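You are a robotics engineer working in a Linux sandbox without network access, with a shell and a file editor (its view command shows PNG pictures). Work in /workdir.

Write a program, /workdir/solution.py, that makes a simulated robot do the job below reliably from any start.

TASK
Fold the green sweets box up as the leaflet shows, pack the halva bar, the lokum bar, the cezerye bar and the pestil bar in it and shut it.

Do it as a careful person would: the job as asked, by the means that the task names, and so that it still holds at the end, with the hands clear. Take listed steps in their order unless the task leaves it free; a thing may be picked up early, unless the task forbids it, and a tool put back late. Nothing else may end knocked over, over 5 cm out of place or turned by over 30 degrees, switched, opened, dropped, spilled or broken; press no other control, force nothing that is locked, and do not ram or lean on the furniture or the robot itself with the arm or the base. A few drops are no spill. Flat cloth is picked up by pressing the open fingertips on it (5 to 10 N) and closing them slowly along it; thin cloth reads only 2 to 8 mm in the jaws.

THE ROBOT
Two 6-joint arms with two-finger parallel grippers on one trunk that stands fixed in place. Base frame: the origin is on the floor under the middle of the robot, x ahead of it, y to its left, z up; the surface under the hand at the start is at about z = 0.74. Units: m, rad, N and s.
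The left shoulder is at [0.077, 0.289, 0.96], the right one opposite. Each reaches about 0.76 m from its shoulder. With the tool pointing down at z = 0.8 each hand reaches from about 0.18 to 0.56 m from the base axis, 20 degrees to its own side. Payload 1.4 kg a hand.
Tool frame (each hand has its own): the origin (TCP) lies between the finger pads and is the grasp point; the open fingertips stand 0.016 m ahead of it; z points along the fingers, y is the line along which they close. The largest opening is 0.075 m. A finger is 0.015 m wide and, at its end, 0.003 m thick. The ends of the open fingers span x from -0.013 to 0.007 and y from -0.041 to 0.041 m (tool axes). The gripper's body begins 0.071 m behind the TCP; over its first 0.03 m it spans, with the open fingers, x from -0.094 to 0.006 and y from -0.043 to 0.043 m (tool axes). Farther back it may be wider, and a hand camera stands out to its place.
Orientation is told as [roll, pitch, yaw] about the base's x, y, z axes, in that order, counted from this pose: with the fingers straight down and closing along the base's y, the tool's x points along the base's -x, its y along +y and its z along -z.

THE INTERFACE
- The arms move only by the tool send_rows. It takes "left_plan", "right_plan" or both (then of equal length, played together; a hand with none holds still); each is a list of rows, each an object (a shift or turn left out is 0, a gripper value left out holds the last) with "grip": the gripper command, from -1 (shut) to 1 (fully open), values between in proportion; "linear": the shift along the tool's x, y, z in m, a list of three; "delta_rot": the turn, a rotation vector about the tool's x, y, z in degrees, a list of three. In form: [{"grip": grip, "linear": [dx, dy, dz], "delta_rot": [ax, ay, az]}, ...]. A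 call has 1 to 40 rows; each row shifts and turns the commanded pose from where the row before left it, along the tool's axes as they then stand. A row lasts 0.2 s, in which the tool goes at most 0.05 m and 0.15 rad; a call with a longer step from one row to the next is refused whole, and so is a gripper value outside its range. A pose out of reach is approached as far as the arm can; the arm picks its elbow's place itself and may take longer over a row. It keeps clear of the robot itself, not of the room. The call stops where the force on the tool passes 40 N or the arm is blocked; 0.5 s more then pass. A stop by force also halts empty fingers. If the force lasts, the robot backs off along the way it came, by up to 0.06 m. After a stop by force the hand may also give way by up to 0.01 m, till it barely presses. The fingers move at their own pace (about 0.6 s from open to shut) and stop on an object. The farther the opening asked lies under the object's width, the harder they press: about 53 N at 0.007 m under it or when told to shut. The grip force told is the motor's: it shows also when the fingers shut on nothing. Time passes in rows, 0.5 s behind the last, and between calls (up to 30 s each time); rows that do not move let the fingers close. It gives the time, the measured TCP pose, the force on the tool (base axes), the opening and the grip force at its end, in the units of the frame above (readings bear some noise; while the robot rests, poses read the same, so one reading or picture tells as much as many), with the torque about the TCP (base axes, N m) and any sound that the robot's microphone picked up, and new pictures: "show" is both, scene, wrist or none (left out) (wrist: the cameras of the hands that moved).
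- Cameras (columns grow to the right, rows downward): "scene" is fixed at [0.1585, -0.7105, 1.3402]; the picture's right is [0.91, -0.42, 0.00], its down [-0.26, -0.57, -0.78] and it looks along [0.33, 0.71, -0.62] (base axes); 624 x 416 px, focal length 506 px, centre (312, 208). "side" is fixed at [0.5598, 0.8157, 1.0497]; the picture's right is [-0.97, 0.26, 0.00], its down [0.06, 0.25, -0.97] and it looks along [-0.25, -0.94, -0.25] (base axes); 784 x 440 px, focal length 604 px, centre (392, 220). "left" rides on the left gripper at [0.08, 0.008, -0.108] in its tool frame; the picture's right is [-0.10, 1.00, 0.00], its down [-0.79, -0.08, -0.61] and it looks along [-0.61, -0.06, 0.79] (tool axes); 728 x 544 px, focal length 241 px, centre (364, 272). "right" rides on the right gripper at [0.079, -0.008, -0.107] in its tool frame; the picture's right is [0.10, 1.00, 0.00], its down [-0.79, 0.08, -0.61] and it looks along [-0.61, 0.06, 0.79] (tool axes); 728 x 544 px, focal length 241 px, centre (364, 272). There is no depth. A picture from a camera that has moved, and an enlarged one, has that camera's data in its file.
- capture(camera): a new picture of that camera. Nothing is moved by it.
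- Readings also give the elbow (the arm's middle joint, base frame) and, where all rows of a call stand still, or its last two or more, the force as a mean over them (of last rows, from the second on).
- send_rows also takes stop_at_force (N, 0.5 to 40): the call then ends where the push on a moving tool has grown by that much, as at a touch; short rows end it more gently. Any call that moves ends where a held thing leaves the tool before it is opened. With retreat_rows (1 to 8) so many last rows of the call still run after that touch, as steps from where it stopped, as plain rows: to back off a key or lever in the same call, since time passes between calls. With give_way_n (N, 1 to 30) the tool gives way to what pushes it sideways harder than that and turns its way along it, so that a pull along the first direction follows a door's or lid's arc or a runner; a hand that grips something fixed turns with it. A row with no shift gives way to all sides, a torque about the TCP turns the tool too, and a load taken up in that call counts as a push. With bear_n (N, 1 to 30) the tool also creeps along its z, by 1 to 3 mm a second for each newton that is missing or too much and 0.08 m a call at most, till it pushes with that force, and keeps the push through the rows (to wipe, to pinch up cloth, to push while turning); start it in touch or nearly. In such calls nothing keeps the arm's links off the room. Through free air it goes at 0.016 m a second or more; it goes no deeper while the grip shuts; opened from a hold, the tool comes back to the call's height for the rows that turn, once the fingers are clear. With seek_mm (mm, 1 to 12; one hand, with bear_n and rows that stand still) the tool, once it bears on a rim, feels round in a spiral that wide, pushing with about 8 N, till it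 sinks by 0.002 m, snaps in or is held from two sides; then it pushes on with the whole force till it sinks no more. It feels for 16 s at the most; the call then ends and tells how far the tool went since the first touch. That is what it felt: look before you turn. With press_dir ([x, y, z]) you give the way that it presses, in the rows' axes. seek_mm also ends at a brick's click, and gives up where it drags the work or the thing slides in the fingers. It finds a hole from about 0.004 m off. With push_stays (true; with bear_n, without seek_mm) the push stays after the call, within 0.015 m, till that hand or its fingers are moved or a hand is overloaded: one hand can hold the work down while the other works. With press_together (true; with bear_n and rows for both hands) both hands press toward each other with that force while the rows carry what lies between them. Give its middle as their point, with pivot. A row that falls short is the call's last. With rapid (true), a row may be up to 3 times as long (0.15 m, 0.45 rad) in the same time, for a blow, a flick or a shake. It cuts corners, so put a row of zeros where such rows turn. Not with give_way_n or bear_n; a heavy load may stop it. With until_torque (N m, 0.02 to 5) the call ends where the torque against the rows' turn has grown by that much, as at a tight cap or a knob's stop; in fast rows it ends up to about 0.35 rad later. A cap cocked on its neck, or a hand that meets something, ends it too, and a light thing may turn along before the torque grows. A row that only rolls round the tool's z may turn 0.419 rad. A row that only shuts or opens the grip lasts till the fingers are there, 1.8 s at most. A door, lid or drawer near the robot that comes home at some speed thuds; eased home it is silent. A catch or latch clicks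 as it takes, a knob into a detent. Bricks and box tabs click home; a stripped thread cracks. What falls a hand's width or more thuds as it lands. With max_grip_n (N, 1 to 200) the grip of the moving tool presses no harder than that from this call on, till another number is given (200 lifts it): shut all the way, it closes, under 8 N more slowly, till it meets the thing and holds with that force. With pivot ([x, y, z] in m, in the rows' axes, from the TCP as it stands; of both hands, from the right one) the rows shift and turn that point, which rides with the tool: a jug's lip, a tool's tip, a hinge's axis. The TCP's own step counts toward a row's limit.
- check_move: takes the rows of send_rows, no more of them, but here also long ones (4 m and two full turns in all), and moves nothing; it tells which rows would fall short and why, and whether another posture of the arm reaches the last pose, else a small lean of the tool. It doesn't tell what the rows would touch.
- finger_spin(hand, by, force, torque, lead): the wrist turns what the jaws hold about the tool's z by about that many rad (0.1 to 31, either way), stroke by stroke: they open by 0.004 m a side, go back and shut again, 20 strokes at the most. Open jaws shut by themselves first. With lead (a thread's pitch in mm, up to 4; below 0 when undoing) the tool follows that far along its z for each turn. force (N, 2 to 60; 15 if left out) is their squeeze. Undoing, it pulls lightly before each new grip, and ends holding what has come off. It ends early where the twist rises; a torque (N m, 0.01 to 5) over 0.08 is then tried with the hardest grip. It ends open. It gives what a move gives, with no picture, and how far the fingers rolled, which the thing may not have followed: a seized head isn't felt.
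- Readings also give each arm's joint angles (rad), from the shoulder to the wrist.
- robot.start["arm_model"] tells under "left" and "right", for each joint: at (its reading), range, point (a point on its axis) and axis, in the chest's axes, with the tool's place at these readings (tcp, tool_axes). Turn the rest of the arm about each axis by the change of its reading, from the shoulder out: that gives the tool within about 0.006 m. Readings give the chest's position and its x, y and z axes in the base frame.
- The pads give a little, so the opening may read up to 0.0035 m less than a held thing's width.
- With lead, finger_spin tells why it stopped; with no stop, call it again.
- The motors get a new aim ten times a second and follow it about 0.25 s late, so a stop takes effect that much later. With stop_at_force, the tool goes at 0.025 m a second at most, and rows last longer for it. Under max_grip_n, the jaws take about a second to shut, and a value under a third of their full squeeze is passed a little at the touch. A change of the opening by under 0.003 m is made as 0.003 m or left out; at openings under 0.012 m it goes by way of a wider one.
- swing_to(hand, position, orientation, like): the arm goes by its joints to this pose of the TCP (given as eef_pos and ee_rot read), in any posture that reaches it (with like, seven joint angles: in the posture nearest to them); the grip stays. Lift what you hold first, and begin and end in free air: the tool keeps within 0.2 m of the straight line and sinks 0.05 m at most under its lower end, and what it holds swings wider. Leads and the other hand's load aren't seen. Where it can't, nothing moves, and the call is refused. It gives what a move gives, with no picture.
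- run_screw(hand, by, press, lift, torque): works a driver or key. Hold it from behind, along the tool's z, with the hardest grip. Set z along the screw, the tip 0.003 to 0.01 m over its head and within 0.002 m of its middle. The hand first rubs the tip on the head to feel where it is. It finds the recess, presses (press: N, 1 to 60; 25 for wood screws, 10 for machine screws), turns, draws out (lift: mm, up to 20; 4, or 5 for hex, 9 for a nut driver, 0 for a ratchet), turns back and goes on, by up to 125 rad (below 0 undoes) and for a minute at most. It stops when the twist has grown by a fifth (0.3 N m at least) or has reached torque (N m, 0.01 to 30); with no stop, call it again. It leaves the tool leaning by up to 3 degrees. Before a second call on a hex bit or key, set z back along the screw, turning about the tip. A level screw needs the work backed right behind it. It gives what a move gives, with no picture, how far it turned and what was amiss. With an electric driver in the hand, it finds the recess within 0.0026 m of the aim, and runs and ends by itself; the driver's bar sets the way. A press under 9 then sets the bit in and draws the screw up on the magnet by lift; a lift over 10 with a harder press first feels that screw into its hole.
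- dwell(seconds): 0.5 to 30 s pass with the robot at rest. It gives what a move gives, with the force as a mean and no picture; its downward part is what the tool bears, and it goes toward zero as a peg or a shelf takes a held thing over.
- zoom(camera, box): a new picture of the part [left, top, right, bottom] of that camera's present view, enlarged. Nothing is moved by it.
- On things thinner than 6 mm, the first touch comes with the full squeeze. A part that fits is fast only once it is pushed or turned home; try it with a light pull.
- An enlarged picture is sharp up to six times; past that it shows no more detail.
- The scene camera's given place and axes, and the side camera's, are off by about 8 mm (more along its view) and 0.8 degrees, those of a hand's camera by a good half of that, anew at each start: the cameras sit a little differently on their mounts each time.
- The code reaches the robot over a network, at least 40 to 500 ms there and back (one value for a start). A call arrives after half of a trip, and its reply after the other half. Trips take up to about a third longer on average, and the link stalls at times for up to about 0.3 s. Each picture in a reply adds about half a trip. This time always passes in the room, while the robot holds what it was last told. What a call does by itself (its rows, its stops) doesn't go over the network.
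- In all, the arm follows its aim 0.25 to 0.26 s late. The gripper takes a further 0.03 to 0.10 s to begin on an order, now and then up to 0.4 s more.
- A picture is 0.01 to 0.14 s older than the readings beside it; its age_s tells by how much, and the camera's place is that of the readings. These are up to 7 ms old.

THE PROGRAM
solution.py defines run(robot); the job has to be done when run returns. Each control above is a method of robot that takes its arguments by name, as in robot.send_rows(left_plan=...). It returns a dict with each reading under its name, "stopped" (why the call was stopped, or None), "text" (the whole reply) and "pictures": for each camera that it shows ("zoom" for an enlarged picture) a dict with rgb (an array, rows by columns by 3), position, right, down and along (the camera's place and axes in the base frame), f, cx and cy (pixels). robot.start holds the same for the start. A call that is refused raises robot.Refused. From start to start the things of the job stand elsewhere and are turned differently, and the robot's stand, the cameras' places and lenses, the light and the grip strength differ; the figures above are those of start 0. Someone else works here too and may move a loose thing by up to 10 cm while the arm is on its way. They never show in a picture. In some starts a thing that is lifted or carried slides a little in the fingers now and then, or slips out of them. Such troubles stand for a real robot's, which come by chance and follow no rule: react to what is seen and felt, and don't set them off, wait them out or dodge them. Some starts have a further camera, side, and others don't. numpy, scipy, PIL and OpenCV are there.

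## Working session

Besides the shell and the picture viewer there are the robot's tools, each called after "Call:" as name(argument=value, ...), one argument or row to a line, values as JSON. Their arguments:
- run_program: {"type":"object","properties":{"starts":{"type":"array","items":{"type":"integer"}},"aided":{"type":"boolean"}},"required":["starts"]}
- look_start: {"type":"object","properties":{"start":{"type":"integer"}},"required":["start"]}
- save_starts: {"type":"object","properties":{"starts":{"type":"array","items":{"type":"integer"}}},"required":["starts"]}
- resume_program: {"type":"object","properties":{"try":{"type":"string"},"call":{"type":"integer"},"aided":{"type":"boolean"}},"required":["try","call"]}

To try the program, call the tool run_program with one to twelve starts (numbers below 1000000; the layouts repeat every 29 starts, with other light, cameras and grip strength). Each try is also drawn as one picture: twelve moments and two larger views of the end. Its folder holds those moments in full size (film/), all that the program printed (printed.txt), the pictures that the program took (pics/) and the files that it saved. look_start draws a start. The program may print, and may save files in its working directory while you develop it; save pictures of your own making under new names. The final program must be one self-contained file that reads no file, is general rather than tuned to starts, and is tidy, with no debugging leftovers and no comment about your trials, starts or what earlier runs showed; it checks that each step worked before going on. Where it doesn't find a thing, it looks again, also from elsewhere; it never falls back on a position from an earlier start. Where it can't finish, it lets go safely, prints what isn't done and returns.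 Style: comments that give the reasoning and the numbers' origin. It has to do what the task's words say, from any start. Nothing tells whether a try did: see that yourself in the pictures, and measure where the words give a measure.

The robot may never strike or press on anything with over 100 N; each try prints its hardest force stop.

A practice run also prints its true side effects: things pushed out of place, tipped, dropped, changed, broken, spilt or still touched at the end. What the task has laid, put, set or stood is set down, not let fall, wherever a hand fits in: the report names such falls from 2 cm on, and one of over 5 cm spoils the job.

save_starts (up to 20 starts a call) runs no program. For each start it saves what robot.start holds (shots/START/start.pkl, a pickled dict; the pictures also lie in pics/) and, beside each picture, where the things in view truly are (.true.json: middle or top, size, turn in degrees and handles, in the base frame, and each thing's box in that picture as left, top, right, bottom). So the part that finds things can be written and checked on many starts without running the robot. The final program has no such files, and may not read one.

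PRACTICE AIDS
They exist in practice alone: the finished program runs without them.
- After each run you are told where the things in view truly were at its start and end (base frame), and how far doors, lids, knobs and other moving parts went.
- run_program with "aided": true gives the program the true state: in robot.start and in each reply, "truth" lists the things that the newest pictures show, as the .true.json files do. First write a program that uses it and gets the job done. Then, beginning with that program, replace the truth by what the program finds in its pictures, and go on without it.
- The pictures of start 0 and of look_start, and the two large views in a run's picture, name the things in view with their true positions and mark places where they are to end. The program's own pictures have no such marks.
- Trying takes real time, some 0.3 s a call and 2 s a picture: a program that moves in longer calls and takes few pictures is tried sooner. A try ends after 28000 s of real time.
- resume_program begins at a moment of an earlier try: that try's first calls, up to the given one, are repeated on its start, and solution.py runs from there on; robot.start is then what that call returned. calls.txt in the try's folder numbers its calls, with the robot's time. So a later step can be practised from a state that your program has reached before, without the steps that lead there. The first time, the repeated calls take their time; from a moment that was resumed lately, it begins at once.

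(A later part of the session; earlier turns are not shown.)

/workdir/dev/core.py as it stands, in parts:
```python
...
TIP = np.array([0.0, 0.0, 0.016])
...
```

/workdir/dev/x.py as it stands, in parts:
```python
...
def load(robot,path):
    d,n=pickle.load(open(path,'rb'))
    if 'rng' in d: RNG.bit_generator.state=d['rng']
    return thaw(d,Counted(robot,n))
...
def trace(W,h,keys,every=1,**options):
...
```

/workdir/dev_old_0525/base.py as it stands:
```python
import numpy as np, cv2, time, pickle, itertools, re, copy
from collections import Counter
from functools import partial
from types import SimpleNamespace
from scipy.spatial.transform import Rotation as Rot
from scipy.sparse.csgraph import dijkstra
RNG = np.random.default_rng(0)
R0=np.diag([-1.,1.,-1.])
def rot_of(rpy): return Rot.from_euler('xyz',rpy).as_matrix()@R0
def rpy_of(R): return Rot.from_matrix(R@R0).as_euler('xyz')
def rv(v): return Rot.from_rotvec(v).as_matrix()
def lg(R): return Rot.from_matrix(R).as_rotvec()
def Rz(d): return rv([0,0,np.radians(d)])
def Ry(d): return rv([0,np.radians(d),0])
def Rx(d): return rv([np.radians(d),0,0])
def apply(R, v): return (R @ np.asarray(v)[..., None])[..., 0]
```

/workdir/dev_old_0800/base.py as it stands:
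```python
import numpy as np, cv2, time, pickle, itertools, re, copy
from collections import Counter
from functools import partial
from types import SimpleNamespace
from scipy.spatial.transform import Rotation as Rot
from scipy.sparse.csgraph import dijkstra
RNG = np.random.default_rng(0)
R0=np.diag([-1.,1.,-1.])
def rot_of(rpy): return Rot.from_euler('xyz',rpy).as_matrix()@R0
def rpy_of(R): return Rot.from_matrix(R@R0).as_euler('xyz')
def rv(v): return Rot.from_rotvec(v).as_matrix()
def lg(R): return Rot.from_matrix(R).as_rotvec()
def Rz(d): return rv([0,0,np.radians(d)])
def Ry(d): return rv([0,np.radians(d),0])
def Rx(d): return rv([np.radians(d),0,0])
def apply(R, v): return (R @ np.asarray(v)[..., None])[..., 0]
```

```bash
cd /workdir; awk '/STEP lokum #2/,/STEP lokum #3/' runs/100_start66/log.txt | cut -c1-150; python3 - <<'E'
import pickle,numpy as np
f=open('/workdir/runs/100_start66/trace.pkl','rb'); TIP=np.array([0,0,0.016])
while True:
    try: r=pickle.load(f)
    except EOFError: break
    if 1184<=r['n']<=1196:
        H=r['hands']['left']; p,Q=H['pose']; print(r['n'],r['t'],np.round((p+Q@TIP)*1000),round(H['width']*1000,1),H['grip'])
E
awk '/STEP lift #1/,/STEP raise #1/' runs/100_start106/log.txt | cut -c1-130 | grep -v '^look\|now'; grep -h "STOP.*force" runs/100_start66/log.txt | cut -c1-100
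```

```text
STEP lokum #2 call 1173 t 1841 real 3060 cpu 365
  SEARCH same 0.69 0.69
look 1174 lrss 1191/1715 off [-6.0, -0.0, 1.0] 0 wing- 89/93
  now [380.0, 81.0] -20 front 90 top 91 inner 89 flap 72 side+ 90 fear+ 90 bear+ 91 wing+ 91 side- 89 fear- 90 bear- 89 wing- 89
  bar lokum [327.0, 392.0] 0.82
  laid [[-197.0, 259.0], [-117.0, 289.0]]
READY left 1035 1.16
PACK lokum 20 left -8 0 0 0.068
  near [-2.0, 2.0, 0.0] 0 0.95
  grip 32.0 6.8
STOP stopped in row 5 (left hand): the held thing left the tool; the comman [[0.2, -0.6, -0.2], [0.0, -0.6, -0.4]]
TROUBLE the lokum bar is not in the jaws
  SEARCH same 0.69 0.69
look 1200 lrss 1202/1754 off [-6.0, -0.0, 1.0] 0 wing- 89/93
  now [380.0, 81.0] -20 front 90 top 91 inner 89 flap 72 side+ 90 fear+ 90 bear+ 90 wing+ 91 side- 89 fear- 90 bear- 89 wing- 89
STEP lokum #3 call 1203 t 1888 real 3136 cpu 378
1184 1863.0 [324. 394. 747.] 67.9 0.0
1185 1867.7 [324. 394. 746.] 32.0 6.8
1186 1869.1 [324. 393. 750.] 32.0 6.2
1187 1870.5 [326. 395. 756.] 32.0 6.0
1188 1871.8 [325. 394. 760.] 32.0 6.4
1189 1873.2 [324. 394. 764.] 32.0 6.1
1190 1874.4 [326. 394. 767.] 32.0 6.4
1191 1875.7 [325. 394. 789.] 32.0 7.1
1192 1876.9 [325. 394. 804.] 32.0 6.7
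1193 1879.6 [360. 356. 809.] 0.0 41.4
1194 1880.6 [360. 356. 809.] 0.0 41.3
1195 1881.8 [363. 357. 822.] 0.0 41.8
1196 1883.1 [358. 357. 843.] 0.0 42.0
STEP lift #1 call 1146 t 2070 real 3157 cpu 350
SLIDE -9 [ -0.006  -0.002 -13.657]
READY right 63 1.21
  SEARCH same 0.62 0.62
SLIDE 0.19 [-0.025  0.005 -0.082]
READY right 63 1.21
  SEARCH same 0.64 0.64
SLIDE 0.22 [-0.001 -0.004 -8.687]
READY right 63 1.21
  SEARCH same 0.65 0.66
READY left 167 0.42
  SEARCH same 0.51 0.51
out of reach left [ 0.347 -0.04   0.868] -0.03
out of reach left [ 0.345 -0.046  0.869] -0.206
  SCAN ('wing-',) [86.] [78.] 12 40
  SCAN ('wing-',) [86.] [75.] 15 54
  SEARCH same 0.67 0.67
STEP raise #1 call 1233 t 2262 real 3487 cpu 429
STOP stopped in row 3 (left hand): the force on the tool passed its limit a [[-0.6, 0.3, 3.8], [0.2,
```

```bash
cd /workdir; ls; ls dev; wc -l dev/{base,model,kin,core,plan,eye,see,fold,job,dbg,x,full}.py; cat dev/mk.sh; cat dev/base.py
```

```text
dev
dev_old1
dev_old_0130
dev_old_0240
dev_old_0410
dev_old_0525
dev_old_0800
dev_old_2235
dev_old_2237
geo.py
pics
runs
shots
solution.py
start0
base.py
cal20.pkl
core.py
dbg.py
e1.py
e10.py
e11.py
e12.py
e13.py
e14.py
e15.py
e16.py
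e17.py
e18.py
e19.py
e2.py
e20.py
e21.py
e22.py
e23.py
e24.py
e25.py
e26.py
e27.py
e28.py
e29.py
e3.py
e30.py
e31.py
e32.py
e33.py
e34.py
e35.py
e36.py
e37.py
e38.py
e39.py
e4.py
e40.py
e41.py
e42.py
e43.py
e44.py
e45.py
e46.py
e47.py
e48.py
e49.py
e5.py
e50.py
e51.py
e52.py
e53.py
e54.py
e55.py
e56.py
e57.py
e58.py
e59.py
e6.py
e60.py
e61.py
e7.py
e8.py
e9.py
eye.py
f1.py
f2.py
f3.py
f4.py
f5.py
feas.py
fold.py
full.py
job.py
kin.py
last.sh
lay.pkl
lay.py
lg.sh
lk.py
mk.sh
model.py
mont.py
off.py
oldfit.py
outl.py
plan.py
probe.pkl
probe2.pkl
rect.py
res.py
sc.py
sc2.py
sc3.py
see.py
sl.sh
st.py
sum.py
t1.py
t10.py
t11.py
t12.py
t2.py
t3.py
t4.py
t5.py
t6.py
t7.py
t8.py
t9.py
tk.py
tr.py
tr2.py
tv.py
x.py
    16 dev/base.py
   203 dev/model.py
   115 dev/kin.py
   343 dev/core.py
   246 dev/plan.py
    41 dev/eye.py
   242 dev/see.py
   551 dev/fold.py
   488 dev/job.py
    27 dev/dbg.py
    85 dev/x.py
     7 dev/full.py
  2364 total
#!/bin/bash
cd /workdir; cat dev/base.py dev/model.py dev/kin.py dev/core.py dev/plan.py dev/eye.py dev/see.py dev/fold.py dev/job.py dev/dbg.py dev/x.py "$@" > /workdir/solution.py
import numpy as np, cv2, time, pickle, itertools, re, copy
from collections import Counter, defaultdict
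from functools import partial
from types import SimpleNamespace
from scipy.spatial.transform import Rotation as Rot
from scipy.sparse.csgraph import dijkstra
RNG = np.random.default_rng(0)
R0=np.diag([-1.,1.,-1.])
def rot_of(rpy): return Rot.from_euler('xyz',rpy).as_matrix()@R0
def rpy_of(R): return Rot.from_matrix(R@R0).as_euler('xyz')
def rv(v): return Rot.from_rotvec(v).as_matrix()
def lg(R): return Rot.from_matrix(R).as_rotvec()
def Rz(d): return rv([0,0,np.radians(d)])
def Ry(d): return rv([0,np.radians(d),0])
def Rx(d): return rv([np.radians(d),0,0])
def apply(R, v): return (R @ np.asarray(v)[..., None])[..., 0]
```

```bash
cd /workdir; cat dev/job.py
```

```text
# ---------------------------------------------------------------- doing a stroke
def observe(W, *tries):
    """Look with all cameras after a stroke. `tries` are the crease angles that it may have left, the likeliest first."""
    W.free.update(*tries)
    W.loosen(0.004, 1.5, [7 if any(n in t for t in tries) else 2 for n in HINGES])
    views = look(W, W.cameras, tries or ({},))
    note('  now', mm(W.box.pos[:2], 0), round(W.box.yaw), ' '.join(f'{k} {v:.0f}' for k, v in W.box.ang.items() if abs(v) > 2))
    return views

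def approach(W, stroke, spots=(), may_slide=True, **options):
    """Bring the hands to a stroke, look once more and go up to the card. Gives the hand, the variant and its steps."""
    h, i = get_ready(W, stroke, spots, may_slide)
    look_again(W, h)
    steps = stroke.steps(W.box, i)
    move(W, h, steps[:2], **options)
    settle(W, h, steps[1])
    return h, i, steps

def back_off(W, h):
    """Leave whatever the fingers touch: let it go, then up and back along them."""
    hand = W.hands[h]
    here = hand.key()
    if hand.load is NO_LOAD and hand.width > 0.002:
        here.opening = min(hand.width + 0.012, OPEN)
    else:
        here.opening = hand.opening
    for key in here.off(0), here.off(0.012 * UP), here.off(0.03 * UP - 0.02 * here.R[:, 2]):
        move(W, h, [key])

def perform(W, stroke, spots=(), may_slide=True, **options):
    """Do a stroke, or as much of it as will go. Gives the last step that was reached."""
    h, _, steps = approach(W, stroke, spots, may_slide, **options)
    hand, part = W.hands[h], []
    for key, after in zip(steps[2:-2], steps[3:]):
        part.append(key)
        if key.least or after is steps[-2] or (key.into is None) != (after.into is None):
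            if not (move if key.into is None else partial(drive, snaps=True))(W, h, part, **options) or hand.width < key.least:
                note('BAIL', mm(hand.width))
                p, R = hand.true()
                back_off(W, h)
                return min(part, key=lambda k: np.linalg.norm(k.p - p) + 0.1 * np.linalg.norm(k.R - R))
            part = []
    if not move(W, h, steps[-2:], **options):
        back_off(W, h)
    return steps[-1]

# ---------------------------------------------------------------- folding
def floor_spots(xs, ys):
    return [(x, y, 1.5) for y in ys for x in xs]
# Where the other hand may hold the box down.
MIDDLE = floor_spots((0, 35, -35), (0,)) + floor_spots((0,), (30, -30)) + floor_spots((60, -60), (20, -20))
REAR = floor_spots((0, 35, -35), (40, 55, 20))
LID = floor_spots((0, 30, -30), (150, 170, 130))
WINGS = floor_spots((0, 30, -30), (185, 165))
RIM = [(x, -65, 46.4) for x in (0, 30, -30, 60, -60)]

# For each panel that starts flat on the table: points of its cut edge to lift it by, and the bearing of that edge.
EDGES = {'inner': ([(x, -159.9) for x in (0, 15, -15)], -90), 'flap': ([(x, 271) for x in (0, 30, -30, 55, -55)], 90)}
# For each panel that is folded by pushing: where to push, how far, where to hold, and the forces that carry and crush it.
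BENDS = {'flap': ([(x, 262) for x in (0, 30, -30, 55, -55)], 130, LID, 4, 0)}
for t, s in SIDES:
    EDGES['side' + t] = [(s * 141.5, y) for y in (0, 25, -25, 45, -45)], 90 - 90 * s
    EDGES['wing' + t] = [(s * 129.1, y) for y in (185, 170, 200)], 90 - 90 * s
    BENDS['side' + t] = [(s * 131, 0)], 143, floor_spots((0, -s * 30, s * 25, -s * 60), (0, 12, -12)), 4, 24
    BENDS['wing' + t] = [(s * 120, y) for y in (185, 170, 200)], 160, WINGS, 4, 0
    BENDS['fear' + t] = [(s * 113, -110)], 158, MIDDLE, 0, 0
    BENDS['bear' + t] = [(s * 113, 105)], 158, MIDDLE, 0, 0

def lies_flat(W, name):
    """Whether a panel's edge is too low for a fingertip to get under it. One that won't come higher is tried all the same."""
    stubborn = W.tries[name + ' edge'] >= 2 * (W.tries['front' if name == 'inner' else name] + 1)
    return name in EDGES and W.box.local(W.box.at(*EDGES[name][0][0], 0, name))[2] < (5.5 if stubborn else 7.2)

def scoop(W, name):
    # The front's cut edge is two creases away from the finger that presses, and these share the bend.
    shares, rise = ({'top': 0.55, 'inner': 0.45}, 64) if name == 'inner' else ({name: 1}, 52)
    perform(W, scoop_stroke(W.box, shares, name, *EDGES[name], rise), max_grip_n=16)
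    observe(W, *[{n: W.box.ang[n] + share * kept for n, share in shares.items()} for kept in (17, 0, 8, 28)])

def bend_stroke(box, name):
    spots, peak, _, carry, crush = BENDS[name]
    there = [*np.linspace(box.ang[name], peak, int((peak - box.ang[name]) / 8) + 2), peak, peak]
    back = np.linspace(peak, keeps(peak) - 3, 4)[1:]
    return push_stroke(box, name, spots, *([{name: a} for a in part] for part in (there, back)), carry, crush)

def bend(W, name):
    """Fold a panel far past the right angle, so that it is near that when it has sprung back."""
    before, kept = W.box.ang[name], keeps(BENDS[name][1]) + 3 * (BENDS[name][4] > 0)
    perform(W, bend_stroke(W.box, name), BENDS[name][2])
    def state(a):
        # A side that is crushed flat has its ears bent back by the panels that lie beside it.
        ears = [n for n in EARS if PANELS[n]['parent'] == name and W.box.ang[n] < 20]
        return {name: a, **{n: min(W.box.ang[n], np.interp(a, (79, 87), (0, -33))) for n in ears}}
    observe(W, *map(state, [kept, *np.arange(kept - 6, min(before, kept - 6) - 12, -13)]))

def straighten(W, name):
    """A crease keeps some degrees of the way it was last moved, so a side that was pushed outward is pinched upright once more."""
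    perform(W, slide_stroke(W.box, np.zeros((1, 3)), name), max_grip_n=10)
    observe(W, {name: W.box.ang[name] + 4})

def raise_front(W):
    start = np.array([W.box.ang[n] for n in ROLL])
    def state(a):
        give = np.interp(a - start[0], (0, 12, 40, 92), (0, 11, 25, 36))
        return dict(zip(ROLL, (a, start[1] + 0.55 * give, start[2] + 0.45 * give)))
    there = [state(a) for a in (*np.linspace(start[0], max(24, start[0]), 7), *np.linspace(max(24, start[0]), 94, 11)[1:], 94)]
    back = [state(80), state(65), state(50), dict(zip(ROLL, (45, start[1] + 5, start[2])))]
    perform(W, push_stroke(W.box, 'inner', [(x, -134) for x in (0, 20, -20)], there, back, 4.0, touching=ROLL), MIDDLE)
    observe(W, *[dict(zip(ROLL, (front, max(start[1], top), max(start[2], inner)))) for front in (38, 24, 10) for top, inner in ((38, 0), (14, 30))])

def curl(W):
    """Where the front wall has given way instead of the inner one, that is pushed over again, nearer to its edge."""
    start = [W.box.ang[n] for n in ROLL]
    there = [*np.linspace(start, (86, 14, 30), 7), *np.linspace((86, 14, 30), (90, 24, 64), 7)[1:], (90, 24, 64)]
    back = (80, 15, 45), (62, 10, 36), (45, 8, 32)
    perform(W, push_stroke(W.box, 'inner', [(x, -148) for x in (0, 20, -20)], *([dict(zip(ROLL, a)) for a in part] for part in (there, back)), touching=ROLL), REAR)
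    observe(W, *[dict(zip(ROLL, a)) for a in ((48, 10, 34), (48, 35, 8), start)])

LOCKED = {'front': 89.3, 'top': 90.5, 'inner': 89, 'side+': 89.5, 'side-': 89.5, 'fear+': 90, 'fear-': 90}
SPRUNG = [dict(zip(ROLL, a)) for a in ((52, 25, 62), (52, 56, 50), (52, 55, 30), (46, 38, 15), (42, 33, 4))]
def roll(W):
    stroke, before = roll_stroke(W.box), W.clicks
    h, i, _ = approach(W, stroke, REAR, max_grip_n=25)
    parts, caught = stroke.parts(W.box, i), False
    W.pin({'fear+': 89, 'fear-': 89})
    def do(part):
        for key in parts[part]:
            move(W, h, [key])
        note('  ', part, mm(W.hands[h].width))
    if drive(W, h, parts['push']):
        do('pinch')
        caught = W.hands[h].width > 0.005
    if caught:
        # The double wall is 10 mm thick.
        do('press' if W.hands[h].width < 0.0135 else 'unbend')
        do('leave')
    else:
        back_off(W, h)
    note('CLICKS', W.clicks - before)
    observe(W, *([LOCKED] + SPRUNG if W.clicks > before else SPRUNG + [LOCKED]))

def seat(W):
    perform(W, seat_stroke(W.box))
    observe(W, LOCKED, *SPRUNG)

# ---------------------------------------------------------------- packing
PLACES = (-60, -20, 20, 60)      # across the box: four bars of 32 mm leave 8 mm for each finger

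def free_places(W):
    """The places that are left when each packed bar has been given the one nearest to it."""
    places = list(PLACES)
    for x in W.packed.values():
        places.remove(min(places, key=lambda place: abs(place - x)))
    return places

def sort_bar(W, name, bar):
    """A bar that is seen with both ends between the walls is packed; any other is still to be fetched."""
    ends = W.box.local(bar[0] + np.outer((-1, 1), BAR[0] * bar[1][:, 0]))[:, :2]
    note('  laid', np.round(ends).tolist())
    # The floor reaches from the double wall at -58 mm to the back wall's crease at 67 mm.
    if np.all(np.abs(ends - (0, 6)) < (90, 65)):
        W.packed[name] = ends[:, 0].mean()
    else:
        W.things[name] = bar

def seek(W, name):
    """Find a bar anew, from where the hands are or from above."""
    for place in None, (28, 0.3, 0.3), (0, 0.3, 0.3), (0, 0.27, 0.15):
        if place:
            overview(W, *place)
        find_bars(W, observe(W), [name])
        if name in W.things:
            return sort_bar(W, name, W.things.pop(name))
    raise Trouble(f'the {name} bar was not found')

def picks(W, name, bar):
    """For each hand the ease of all variants of taking a bar, and the jaws' opening for it."""
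    # Wide jaws forgive more; narrow ones fit in where the bar lies close to something.
    for opening in 0.068, 0.044:
        pick = pick_stroke(W.box, name, bar, opening)
        pick.failed = W.tried
        limit = {h: np.zeros(len(pick.cost)) for h in HANDS}
        for worth, h, i in sum((pick.rate(W, h, W.box, most=400) for h in HANDS), []):
            limit[h][i] = worth + pick.cost[i]
        if max(map(max, limit.values())) > 0.3:
            break
    return limit, opening

def rated(W, put, limit):
    """The worth of the best variant that suits both a pick and a put, with its hand and number."""
    put.limit = limit
    return pair(W, put, W.box, ())[:3]

def halfway(W, name, limit, put):
    """A put on a free part of the table from which a bar can be taken on to the box, and the worth of the harder move."""
    bar, best = W.things[name][0], (-9, None)
    others = [b for n, b in W.things.items() if n != name] + [block(W.box.at(0, 100), (0.13, 0.172, 0.05), W.box.R)]
    spots = bar + RNG.normal(0, 0.09, (400, 3)) * [1, 1, 0] + [0.7 * (0.38 - bar[0]), 0, 0]
    free = np.min([block_gap(spots, 0, b) for b in others], 0) > 0.07
    for spot in [p for p in spots[free] if cv2.pointPolygonTest(W.table, p[:2].tolist(), False) > 0][:25]:
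        yaw = RNG.uniform(-90, 90)
        first = put_stroke(W.box, W.box.local(spot), yaw - W.box.yaw - 90)
        worth = rated(W, first, limit)[0]
        if worth > best[0]:
            worth = min(worth, rated(W, put, picks(W, name, block(spot, BAR, Rz(yaw)))[0])[0])
            best = max(best, (worth, first), key=lambda o: o[0])
        if best[0] > 0.5:
            break
    return best

def pack(W, name):
    if name not in W.things:
        seek(W, name)
    if name in W.packed:
        return
    limit, opening = picks(W, name, W.things[name])
    puts = {x: put_stroke(W.box, (x, 3, 11)) for x in free_places(W)}
    # Far places are filled first, while there is still a choice.
    x = max(puts, key=lambda x: min(rated(W, puts[x], limit)[0], 0.6) + W.box.at(x, 0)[0])
    put = puts[x]
    worth, h, i, _ = choose(W, put)
    if worth < 0.25:
        better, first = halfway(W, name, limit, put)
        if better > worth + 0.15:
            x, put, (worth, h, i) = None, first, rated(W, first, limit)
    if h is None:
        make_room(W, name)
        raise Trouble(f'the {name} bar is out of reach')
    note('PACK', name, x, h, BAR_SIDE[i], BAR_ASKEW[i], BAR_TILT[i], opening)
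    let_go(W, other(h))
    park(W, other(h), sweep(W, h, put.steps(W.box, i)))
    carry(W, h, i, name, opening, put)
    check_bar(W, h, name, x)

def make_room(W, name):
    """Slide the box away from a bar."""
    outline = W.box.frames()
    outline = outline[1][E_PANEL] + apply(outline[0][E_PANEL], E_POINT) - W.box.pos
    def gap(d):
        return min(block_gap(W.box.pos + [*d[:2], 0] + outline @ Rz(d[2]).T, 0, W.things[name]).min(), 0.1) - 0.2 * np.hypot(*d[:2])
    for d in sorted(RNG.normal(0, 1, (60, 3)) * [0.04, 0.06, 20], key=gap, reverse=True):
        if slide_path(W, d) is not None and pair(W, slide_stroke(W.box, slide_path(W, d)), W.box, ())[0] > 0.4:
            return slide(W, d)

def carry(W, h, i, name, opening, put):
    hand, bar = W.hands[h], W.things[name]
    top = pick_stroke(W.box, name, bar, opening).steps(W.box, i)[0]
    travel(W, h, (top.p, top.R), opening)
    # The bar is taken as the hand's own camera sees it, and only if it is still there.
    seen, match = find_bar(name, snap(W, [h]), bar[0][:2], (0.05, 0.05), taken_by(W, name))
    turn = (np.degrees(lg(seen[1] @ bar[1].T)[2]) + 90) % 180 - 90
    note('  near', mm(seen[0] - bar[0], 0), round(turn), round(float(match), 2))
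    if match < 0.42 or np.linalg.norm(seen[0] - bar[0]) > 0.025 or abs(turn) > 20:
        del W.things[name]
        raise Trouble(f'the {name} bar has moved')
    pick = pick_stroke(W.box, name, block(seen[0], BAR, Rz(turn) @ bar[1]), opening).steps(W.box, i)
    for key in pick[1:3]:
        move(W, h, [key])
        settle(W, h, key)
    # Sweets keep a dent from about 7 N on.
    W.play({}, {h: 0.0}, rest=8, max_grip_n=6)
    note('  grip', mm(hand.width), W.last[h + '_grip_force'])
    del W.things[name]
    W.tried.append((h, top.R))
    def keep_hold(went=True):
        # A bar reads 32 mm across, or 19 mm if it has come to stand on its edge.
        if not (went and 0.014 < hand.width < 0.037):
            hand.load = NO_LOAD
            back_off(W, h)
            raise Trouble(f'the {name} bar is not in the jaws')
    keep_hold()
    # Slowly at first: a bar sets itself straight in the jaws as it leaves the table, and under a light grip they are slow to follow.
    keep_hold(move(W, h, pick[4:5], step=0.0015) and move(W, h, pick[5:]))
    hand.load = np.c_[GRASP + np.outer(np.array([-0.03, 0, 0.03]) - BAR_ALONG[i], BAR_AXES[i][0]), [0.021] * 3]
    try:
        top = put.steps(W.box, i)[0]
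        travel(W, h, (top.p, top.R), hand.width)
        look_again(W, h)
    except Trouble:
        keep_hold(not W.slipped)
        travel(W, h, (pick[-1].p, pick[-1].R), hand.width)
        set_down(W, h, pick[4], pick[3], pick[2:0:-1])
        raise
    note('  grip', mm(hand.width), W.last[h + '_grip_force'])
    steps = put.steps(W.box, i)
    keep_hold(move(W, h, steps[1:3]))
    settle(W, h, steps[2])
    keep_hold()
    set_down(W, h, steps[3], steps[4], steps[5:])

def set_down(W, h, above, down, away):
    move(W, h, [above])
    settle(W, h, above)
    move(W, h, [down.plus(-2 * UP)])
    W.hands[h].load = NO_LOAD
    W.play({}, {h: away[0].opening})
    move(W, h, away[1:])

def check_bar(W, h, name, x):
    """See where a bar has come to lie. At its place `x` in the box it is partly hidden, so a poorer match will do."""
    bar, match = find_bar(name, observe(W), W.hands[h].tip()[:2], (0.06, 0.06), taken_by(W, name))
    note('  match', round(float(match), 2))
    if match > (0.3 if x is not None and np.linalg.norm(W.box.local(bar[0])[:2] - (x, 3)) < 20 else 0.42):
        sort_bar(W, name, bar)

# ---------------------------------------------------------------- shutting
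def lift_lid(W):
    perform(W, lift_stroke(W.box, 78), RIM, max_grip_n=8)
    observe(W, *[{'back': back, 'lid': lid} for back, lid in ((19, 8), (29, 5), (10, 7), (0, 0))])

def raise_stroke(box):
    total = box.ang['back'] + box.ang['lid']
    there = [lid_over(box, t) for t in np.linspace(total, 135, int((135 - total) / 8) + 2)]
    back = [{'back': b, 'lid': l} for b, l in ((80, 38), (66, 30), (54, 22), (45, 16))]
    return push_stroke(box, 'lid', [(x, 220) for x in (0, 25, -25)], there, back, touching=('flap',))

def raise_lid(W):
    """Pushed over from behind, the lid stays steep enough for a finger to reach its middle."""
    perform(W, raise_stroke(W.box), RIM)
    observe(W, *[{'back': back, 'lid': lid} for back, lid in ((47, 20), (47, 8), (35, 12), (24, 8), (14, 7))])

def reopen(W):
    before = {n: W.box.ang[n] for n in LID_CREASES}
    perform(W, reopen_stroke(W.box), RIM, max_grip_n=35)
    observe(W, *[dict(zip(LID_CREASES, a)) for a in ((20, 24, 68), (12, 18, 68), (32, 34, 60), (28, 28, 30))], before)

LAST_DEGREES = (146, 151, *TUCKING[3:], 170, 173, 176, 180)
def shut_stroke(box):
    total = box.ang['back'] + box.ang['lid']
    totals = [*np.linspace(total, 140, int(abs(140 - total) / 8) + 2), *LAST_DEGREES]
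    stroke = push_stroke(box, 'lid', [(x, 168) for x in (0, 25, -25)], [lid_over(box, t) for t in totals], [])
    stroke.held, stroke.helper = stroke.held - len(LAST_DEGREES), tuck_stroke(box)
    return stroke

def tuck(W, h, lid, flap):
    """Hand h brings the lid down through the steps `lid` while the other one goes through `flap`."""
    hand, g = W.hands[h], other(h)
    def lid_against(total, force, most=7):
        # The finger on the lid takes the other's push, and presses enough for friction to carry that.
        key = lid[total].plus(-force * (W.box.R[:, 1] + 0.7 * UP))
        key.into = lid[total].into
        drive(W, h, [key], most, keep=True)
    drive(W, h, [lid[151], lid[155]])
    for key in flap[:2]:
        move(W, g, [key])
        settle(W, g, key)
    for total, key in zip(TUCKING, flap[2:]):
        move(W, g, [key])
        # A flap that has landed on the wall buckles from about 9 N.
        lid_against(total, key.push[:3] @ W.box.R[:, 1], 5)
    if np.linalg.norm(hand.extra) > 2.7:
        # The wings catch on the sides, and take about 8 N to get in; until then the flap has to be held.
        note('  caught', np.round(hand.extra, 1))
        lid_against(173, key.push[:3] @ W.box.R[:, 1], 11)
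    note('  tucked lag', mm(W.box.R.T @ (lid[167].p + lid[167].R @ TIP - hand.tip()), 0), np.round(hand.push[:3], 1)); peek(W)
    for total, key in zip((170, 173, 176, 180), flap[-4:]):
        lid_against(total, 0)
        move(W, g, [key])

SHUT = {'back': 88, 'lid': 91, 'flap': 88}
def shut(W):
    """One hand pushes the lid over and down. The other holds the box at first, and then tucks the flap in."""
    stroke, was = shut_stroke(W.box), dict(W.box.ang)
    h, i, steps = approach(W, stroke, RIM)
    hand, g, n = W.hands[h], other(h), len(steps) - 2 - len(LAST_DEGREES)
    try:
        if not drive(W, h, steps[2:n + 1]):
            raise Trouble('the lid got away')
        W.box = W.box.with_(steps[n].box.ang)
        let_go(W, g)
        for worth, _, k in stroke.helper.rate(W, g, W.box, mate=sweep(W, h, steps[n:-5]))[:40:8]:
            first = stroke.helper.steps(W.box, k)[0]
            way = find_way(W, g, (first.p, first.R), 0.0)
            if way is not None:
                break
        else:
            raise Trouble('no way to the flap')
        note('TUCK', round(worth, 2), k)
        follow_way(W, g, way, 0.0)
        W.loosen(0.008, 3)
        observe(W, {'back': 90, 'lid': 54, 'flap': was['flap']}, {'back': 84, 'lid': 54})
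        # The finger lies on the lid, so whatever gap the two seem to have is an error that stays.
        p, R = hand.true()
        gap = ((p + SHUT_EDGES @ R.T - W.box.at(0, 170, -1.5, 'lid')) @ normal(W.box, 'lid')).min()
        note('MISS', mm(gap))
        lid = dict(zip(LAST_DEGREES, stroke.steps(W.box, i)[n:]))
        for key in lid.values():
            key.p = key.p - np.clip(gap, -0.006, 0.006) * key.into
        tuck(W, h, lid, tuck_stroke(W.box).steps(W.box, k))
        W.loosen(0.008, 3)
        observe(W, SHUT, {'back': 90, 'lid': 85, 'flap': 45}); peek(W)
        if W.box.ang['flap'] < 65:
            raise Trouble('the flap is outside')
        down = hand.key()
        down.opening = 0.0
        move(W, h, [down.off(0).plus(-f * UP) for f in (3, 1)])
        move(W, h, [down.off(z * UP) for z in (0.004, 0.008, 0.015, 0.03, 0.07)])
    except Trouble as trouble:
        note('TROUBLE', trouble)
        # The finger gives way to the lid as it springs back.
        let_go(W, g)
        move(W, h, [key.off(0) for key in steps[n:n - 7:-1]])
        back_off(W, h)
    W.loosen(0.01, 4)
    observe(W, SHUT, *[{'back': b, 'lid': l, 'flap': f} for b, l, f in ((55, 54, was['flap']), (75, 58, 50), (52, 36, was['flap']), (88, 70, was['flap']), (47, 20, was['flap']))])

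# ---------------------------------------------------------------- the job
def next_step(W):
    """The first thing that is still to be done, in the leaflet's order: its name and how to do it. None at the end."""
    box, angle = W.box, W.box.ang
    def short(name, wanted):
        """A crease that won't keep its angle after two tries is left at a little less."""
        return angle[name] < wanted - 2 * max(W.tries[name] - 1, 0)
    def fold(name):
        return (name + ' edge', partial(scoop, W, name)) if lies_flat(W, name) else (name, partial(bend, W, name))
    def ease_of(name):
        lifted = box.with_({name: max(angle[name], 14)})
        return pair(W, bend_stroke(lifted, name), lifted, MIDDLE)[0] + 0.3 * (not lies_flat(W, name))
    if min(angle['front'], (angle['top'] + angle['inner']) / 2) < 80:
        # Once its ears are in, a side can't be pushed past upright any more.
        sides = ['side' + t for t, _ in SIDES if short('side' + t, 81 if max(angle['fear' + t], angle['bear' + t]) < 40 else 60)]
        if sides:
            return fold(max(sides, key=ease_of) if len(sides) > 1 else sides[0])
        # An ear that stands out by more than 6 degrees jams the wall that has to rise past it.
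        for name in EARS:
            if name in W.free and short(name, 84) or W.tries[name] == 0:
                return fold(name)
        for name in 'side+', 'side-':
            if angle[name] < 80 and W.tries[name + ' upright'] <= W.tries['roll'] // 2 + W.tries['curl']:
                return name + ' upright', partial(straighten, W, name)
        if lies_flat(W, 'inner'):
            return fold('inner')
        if short('front', 28):
            return 'front', partial(raise_front, W)
        # The inner wall rolls over, rather than the front wall in, only if its creases have been broken in.
        return ('curl', partial(curl, W)) if angle['top'] + angle['inner'] < 32 and W.tries['curl'] < 2 else ('roll', partial(roll, W))
    if (W.clicks < 2 or angle['top'] < 81) and W.tries['seat'] < 2:
        return 'seat', partial(seat, W)
    W.pin(LOCKED)
    over = angle['back'] + angle['lid']
    if over < 12:
        for name, wanted in ('bear+', 85), ('bear-', 85), ('flap', 55), ('wing+', 85), ('wing-', 85):
            if short(name, wanted):
                return fold(name)
        for name in BARS:
            if name not in W.packed:
                return name, partial(pack, W, name)
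        return 'lift', partial(lift_lid, W)
    if over < 50:
        return 'raise', partial(raise_lid, W)
    if over < 150 and angle['flap'] < 48 and W.tries['reopen'] < 2 * W.tries['shut']:
        return 'reopen', partial(reopen, W)
    return ('shut', partial(shut, W)) if over < 172 else None

def clear_hands(W):
    """Take both hands off the box and back; one that is hemmed in waits for the other."""
    waiting = list(HANDS)
    for h in HANDS:
        let_go(W, h)
    for turn in range(4):
        for h in waiting[:]:
            try:
                if turn > 1:
                    back_off(W, h)
                park(W, h)
                waiting.remove(h)
            except Trouble:
                pass

MOST_TRIES = 9
def work(W):
    step, tried = next_step(W), defaultdict(list)
    while step:
        name, action = step
        if W.tries[name] == MOST_TRIES:
            raise Trouble(f'the step "{name}" has failed again and again')
        W.tried = tried[name]
        W.tries[name] += 1
        begun(W, name)
        try:
            action()
        except Trouble as trouble:
            note('TROUBLE', trouble)
            clear_hands(W)
            W.loosen(0.006, 2, 5)
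            observe(W)
        step = next_step(W)
```

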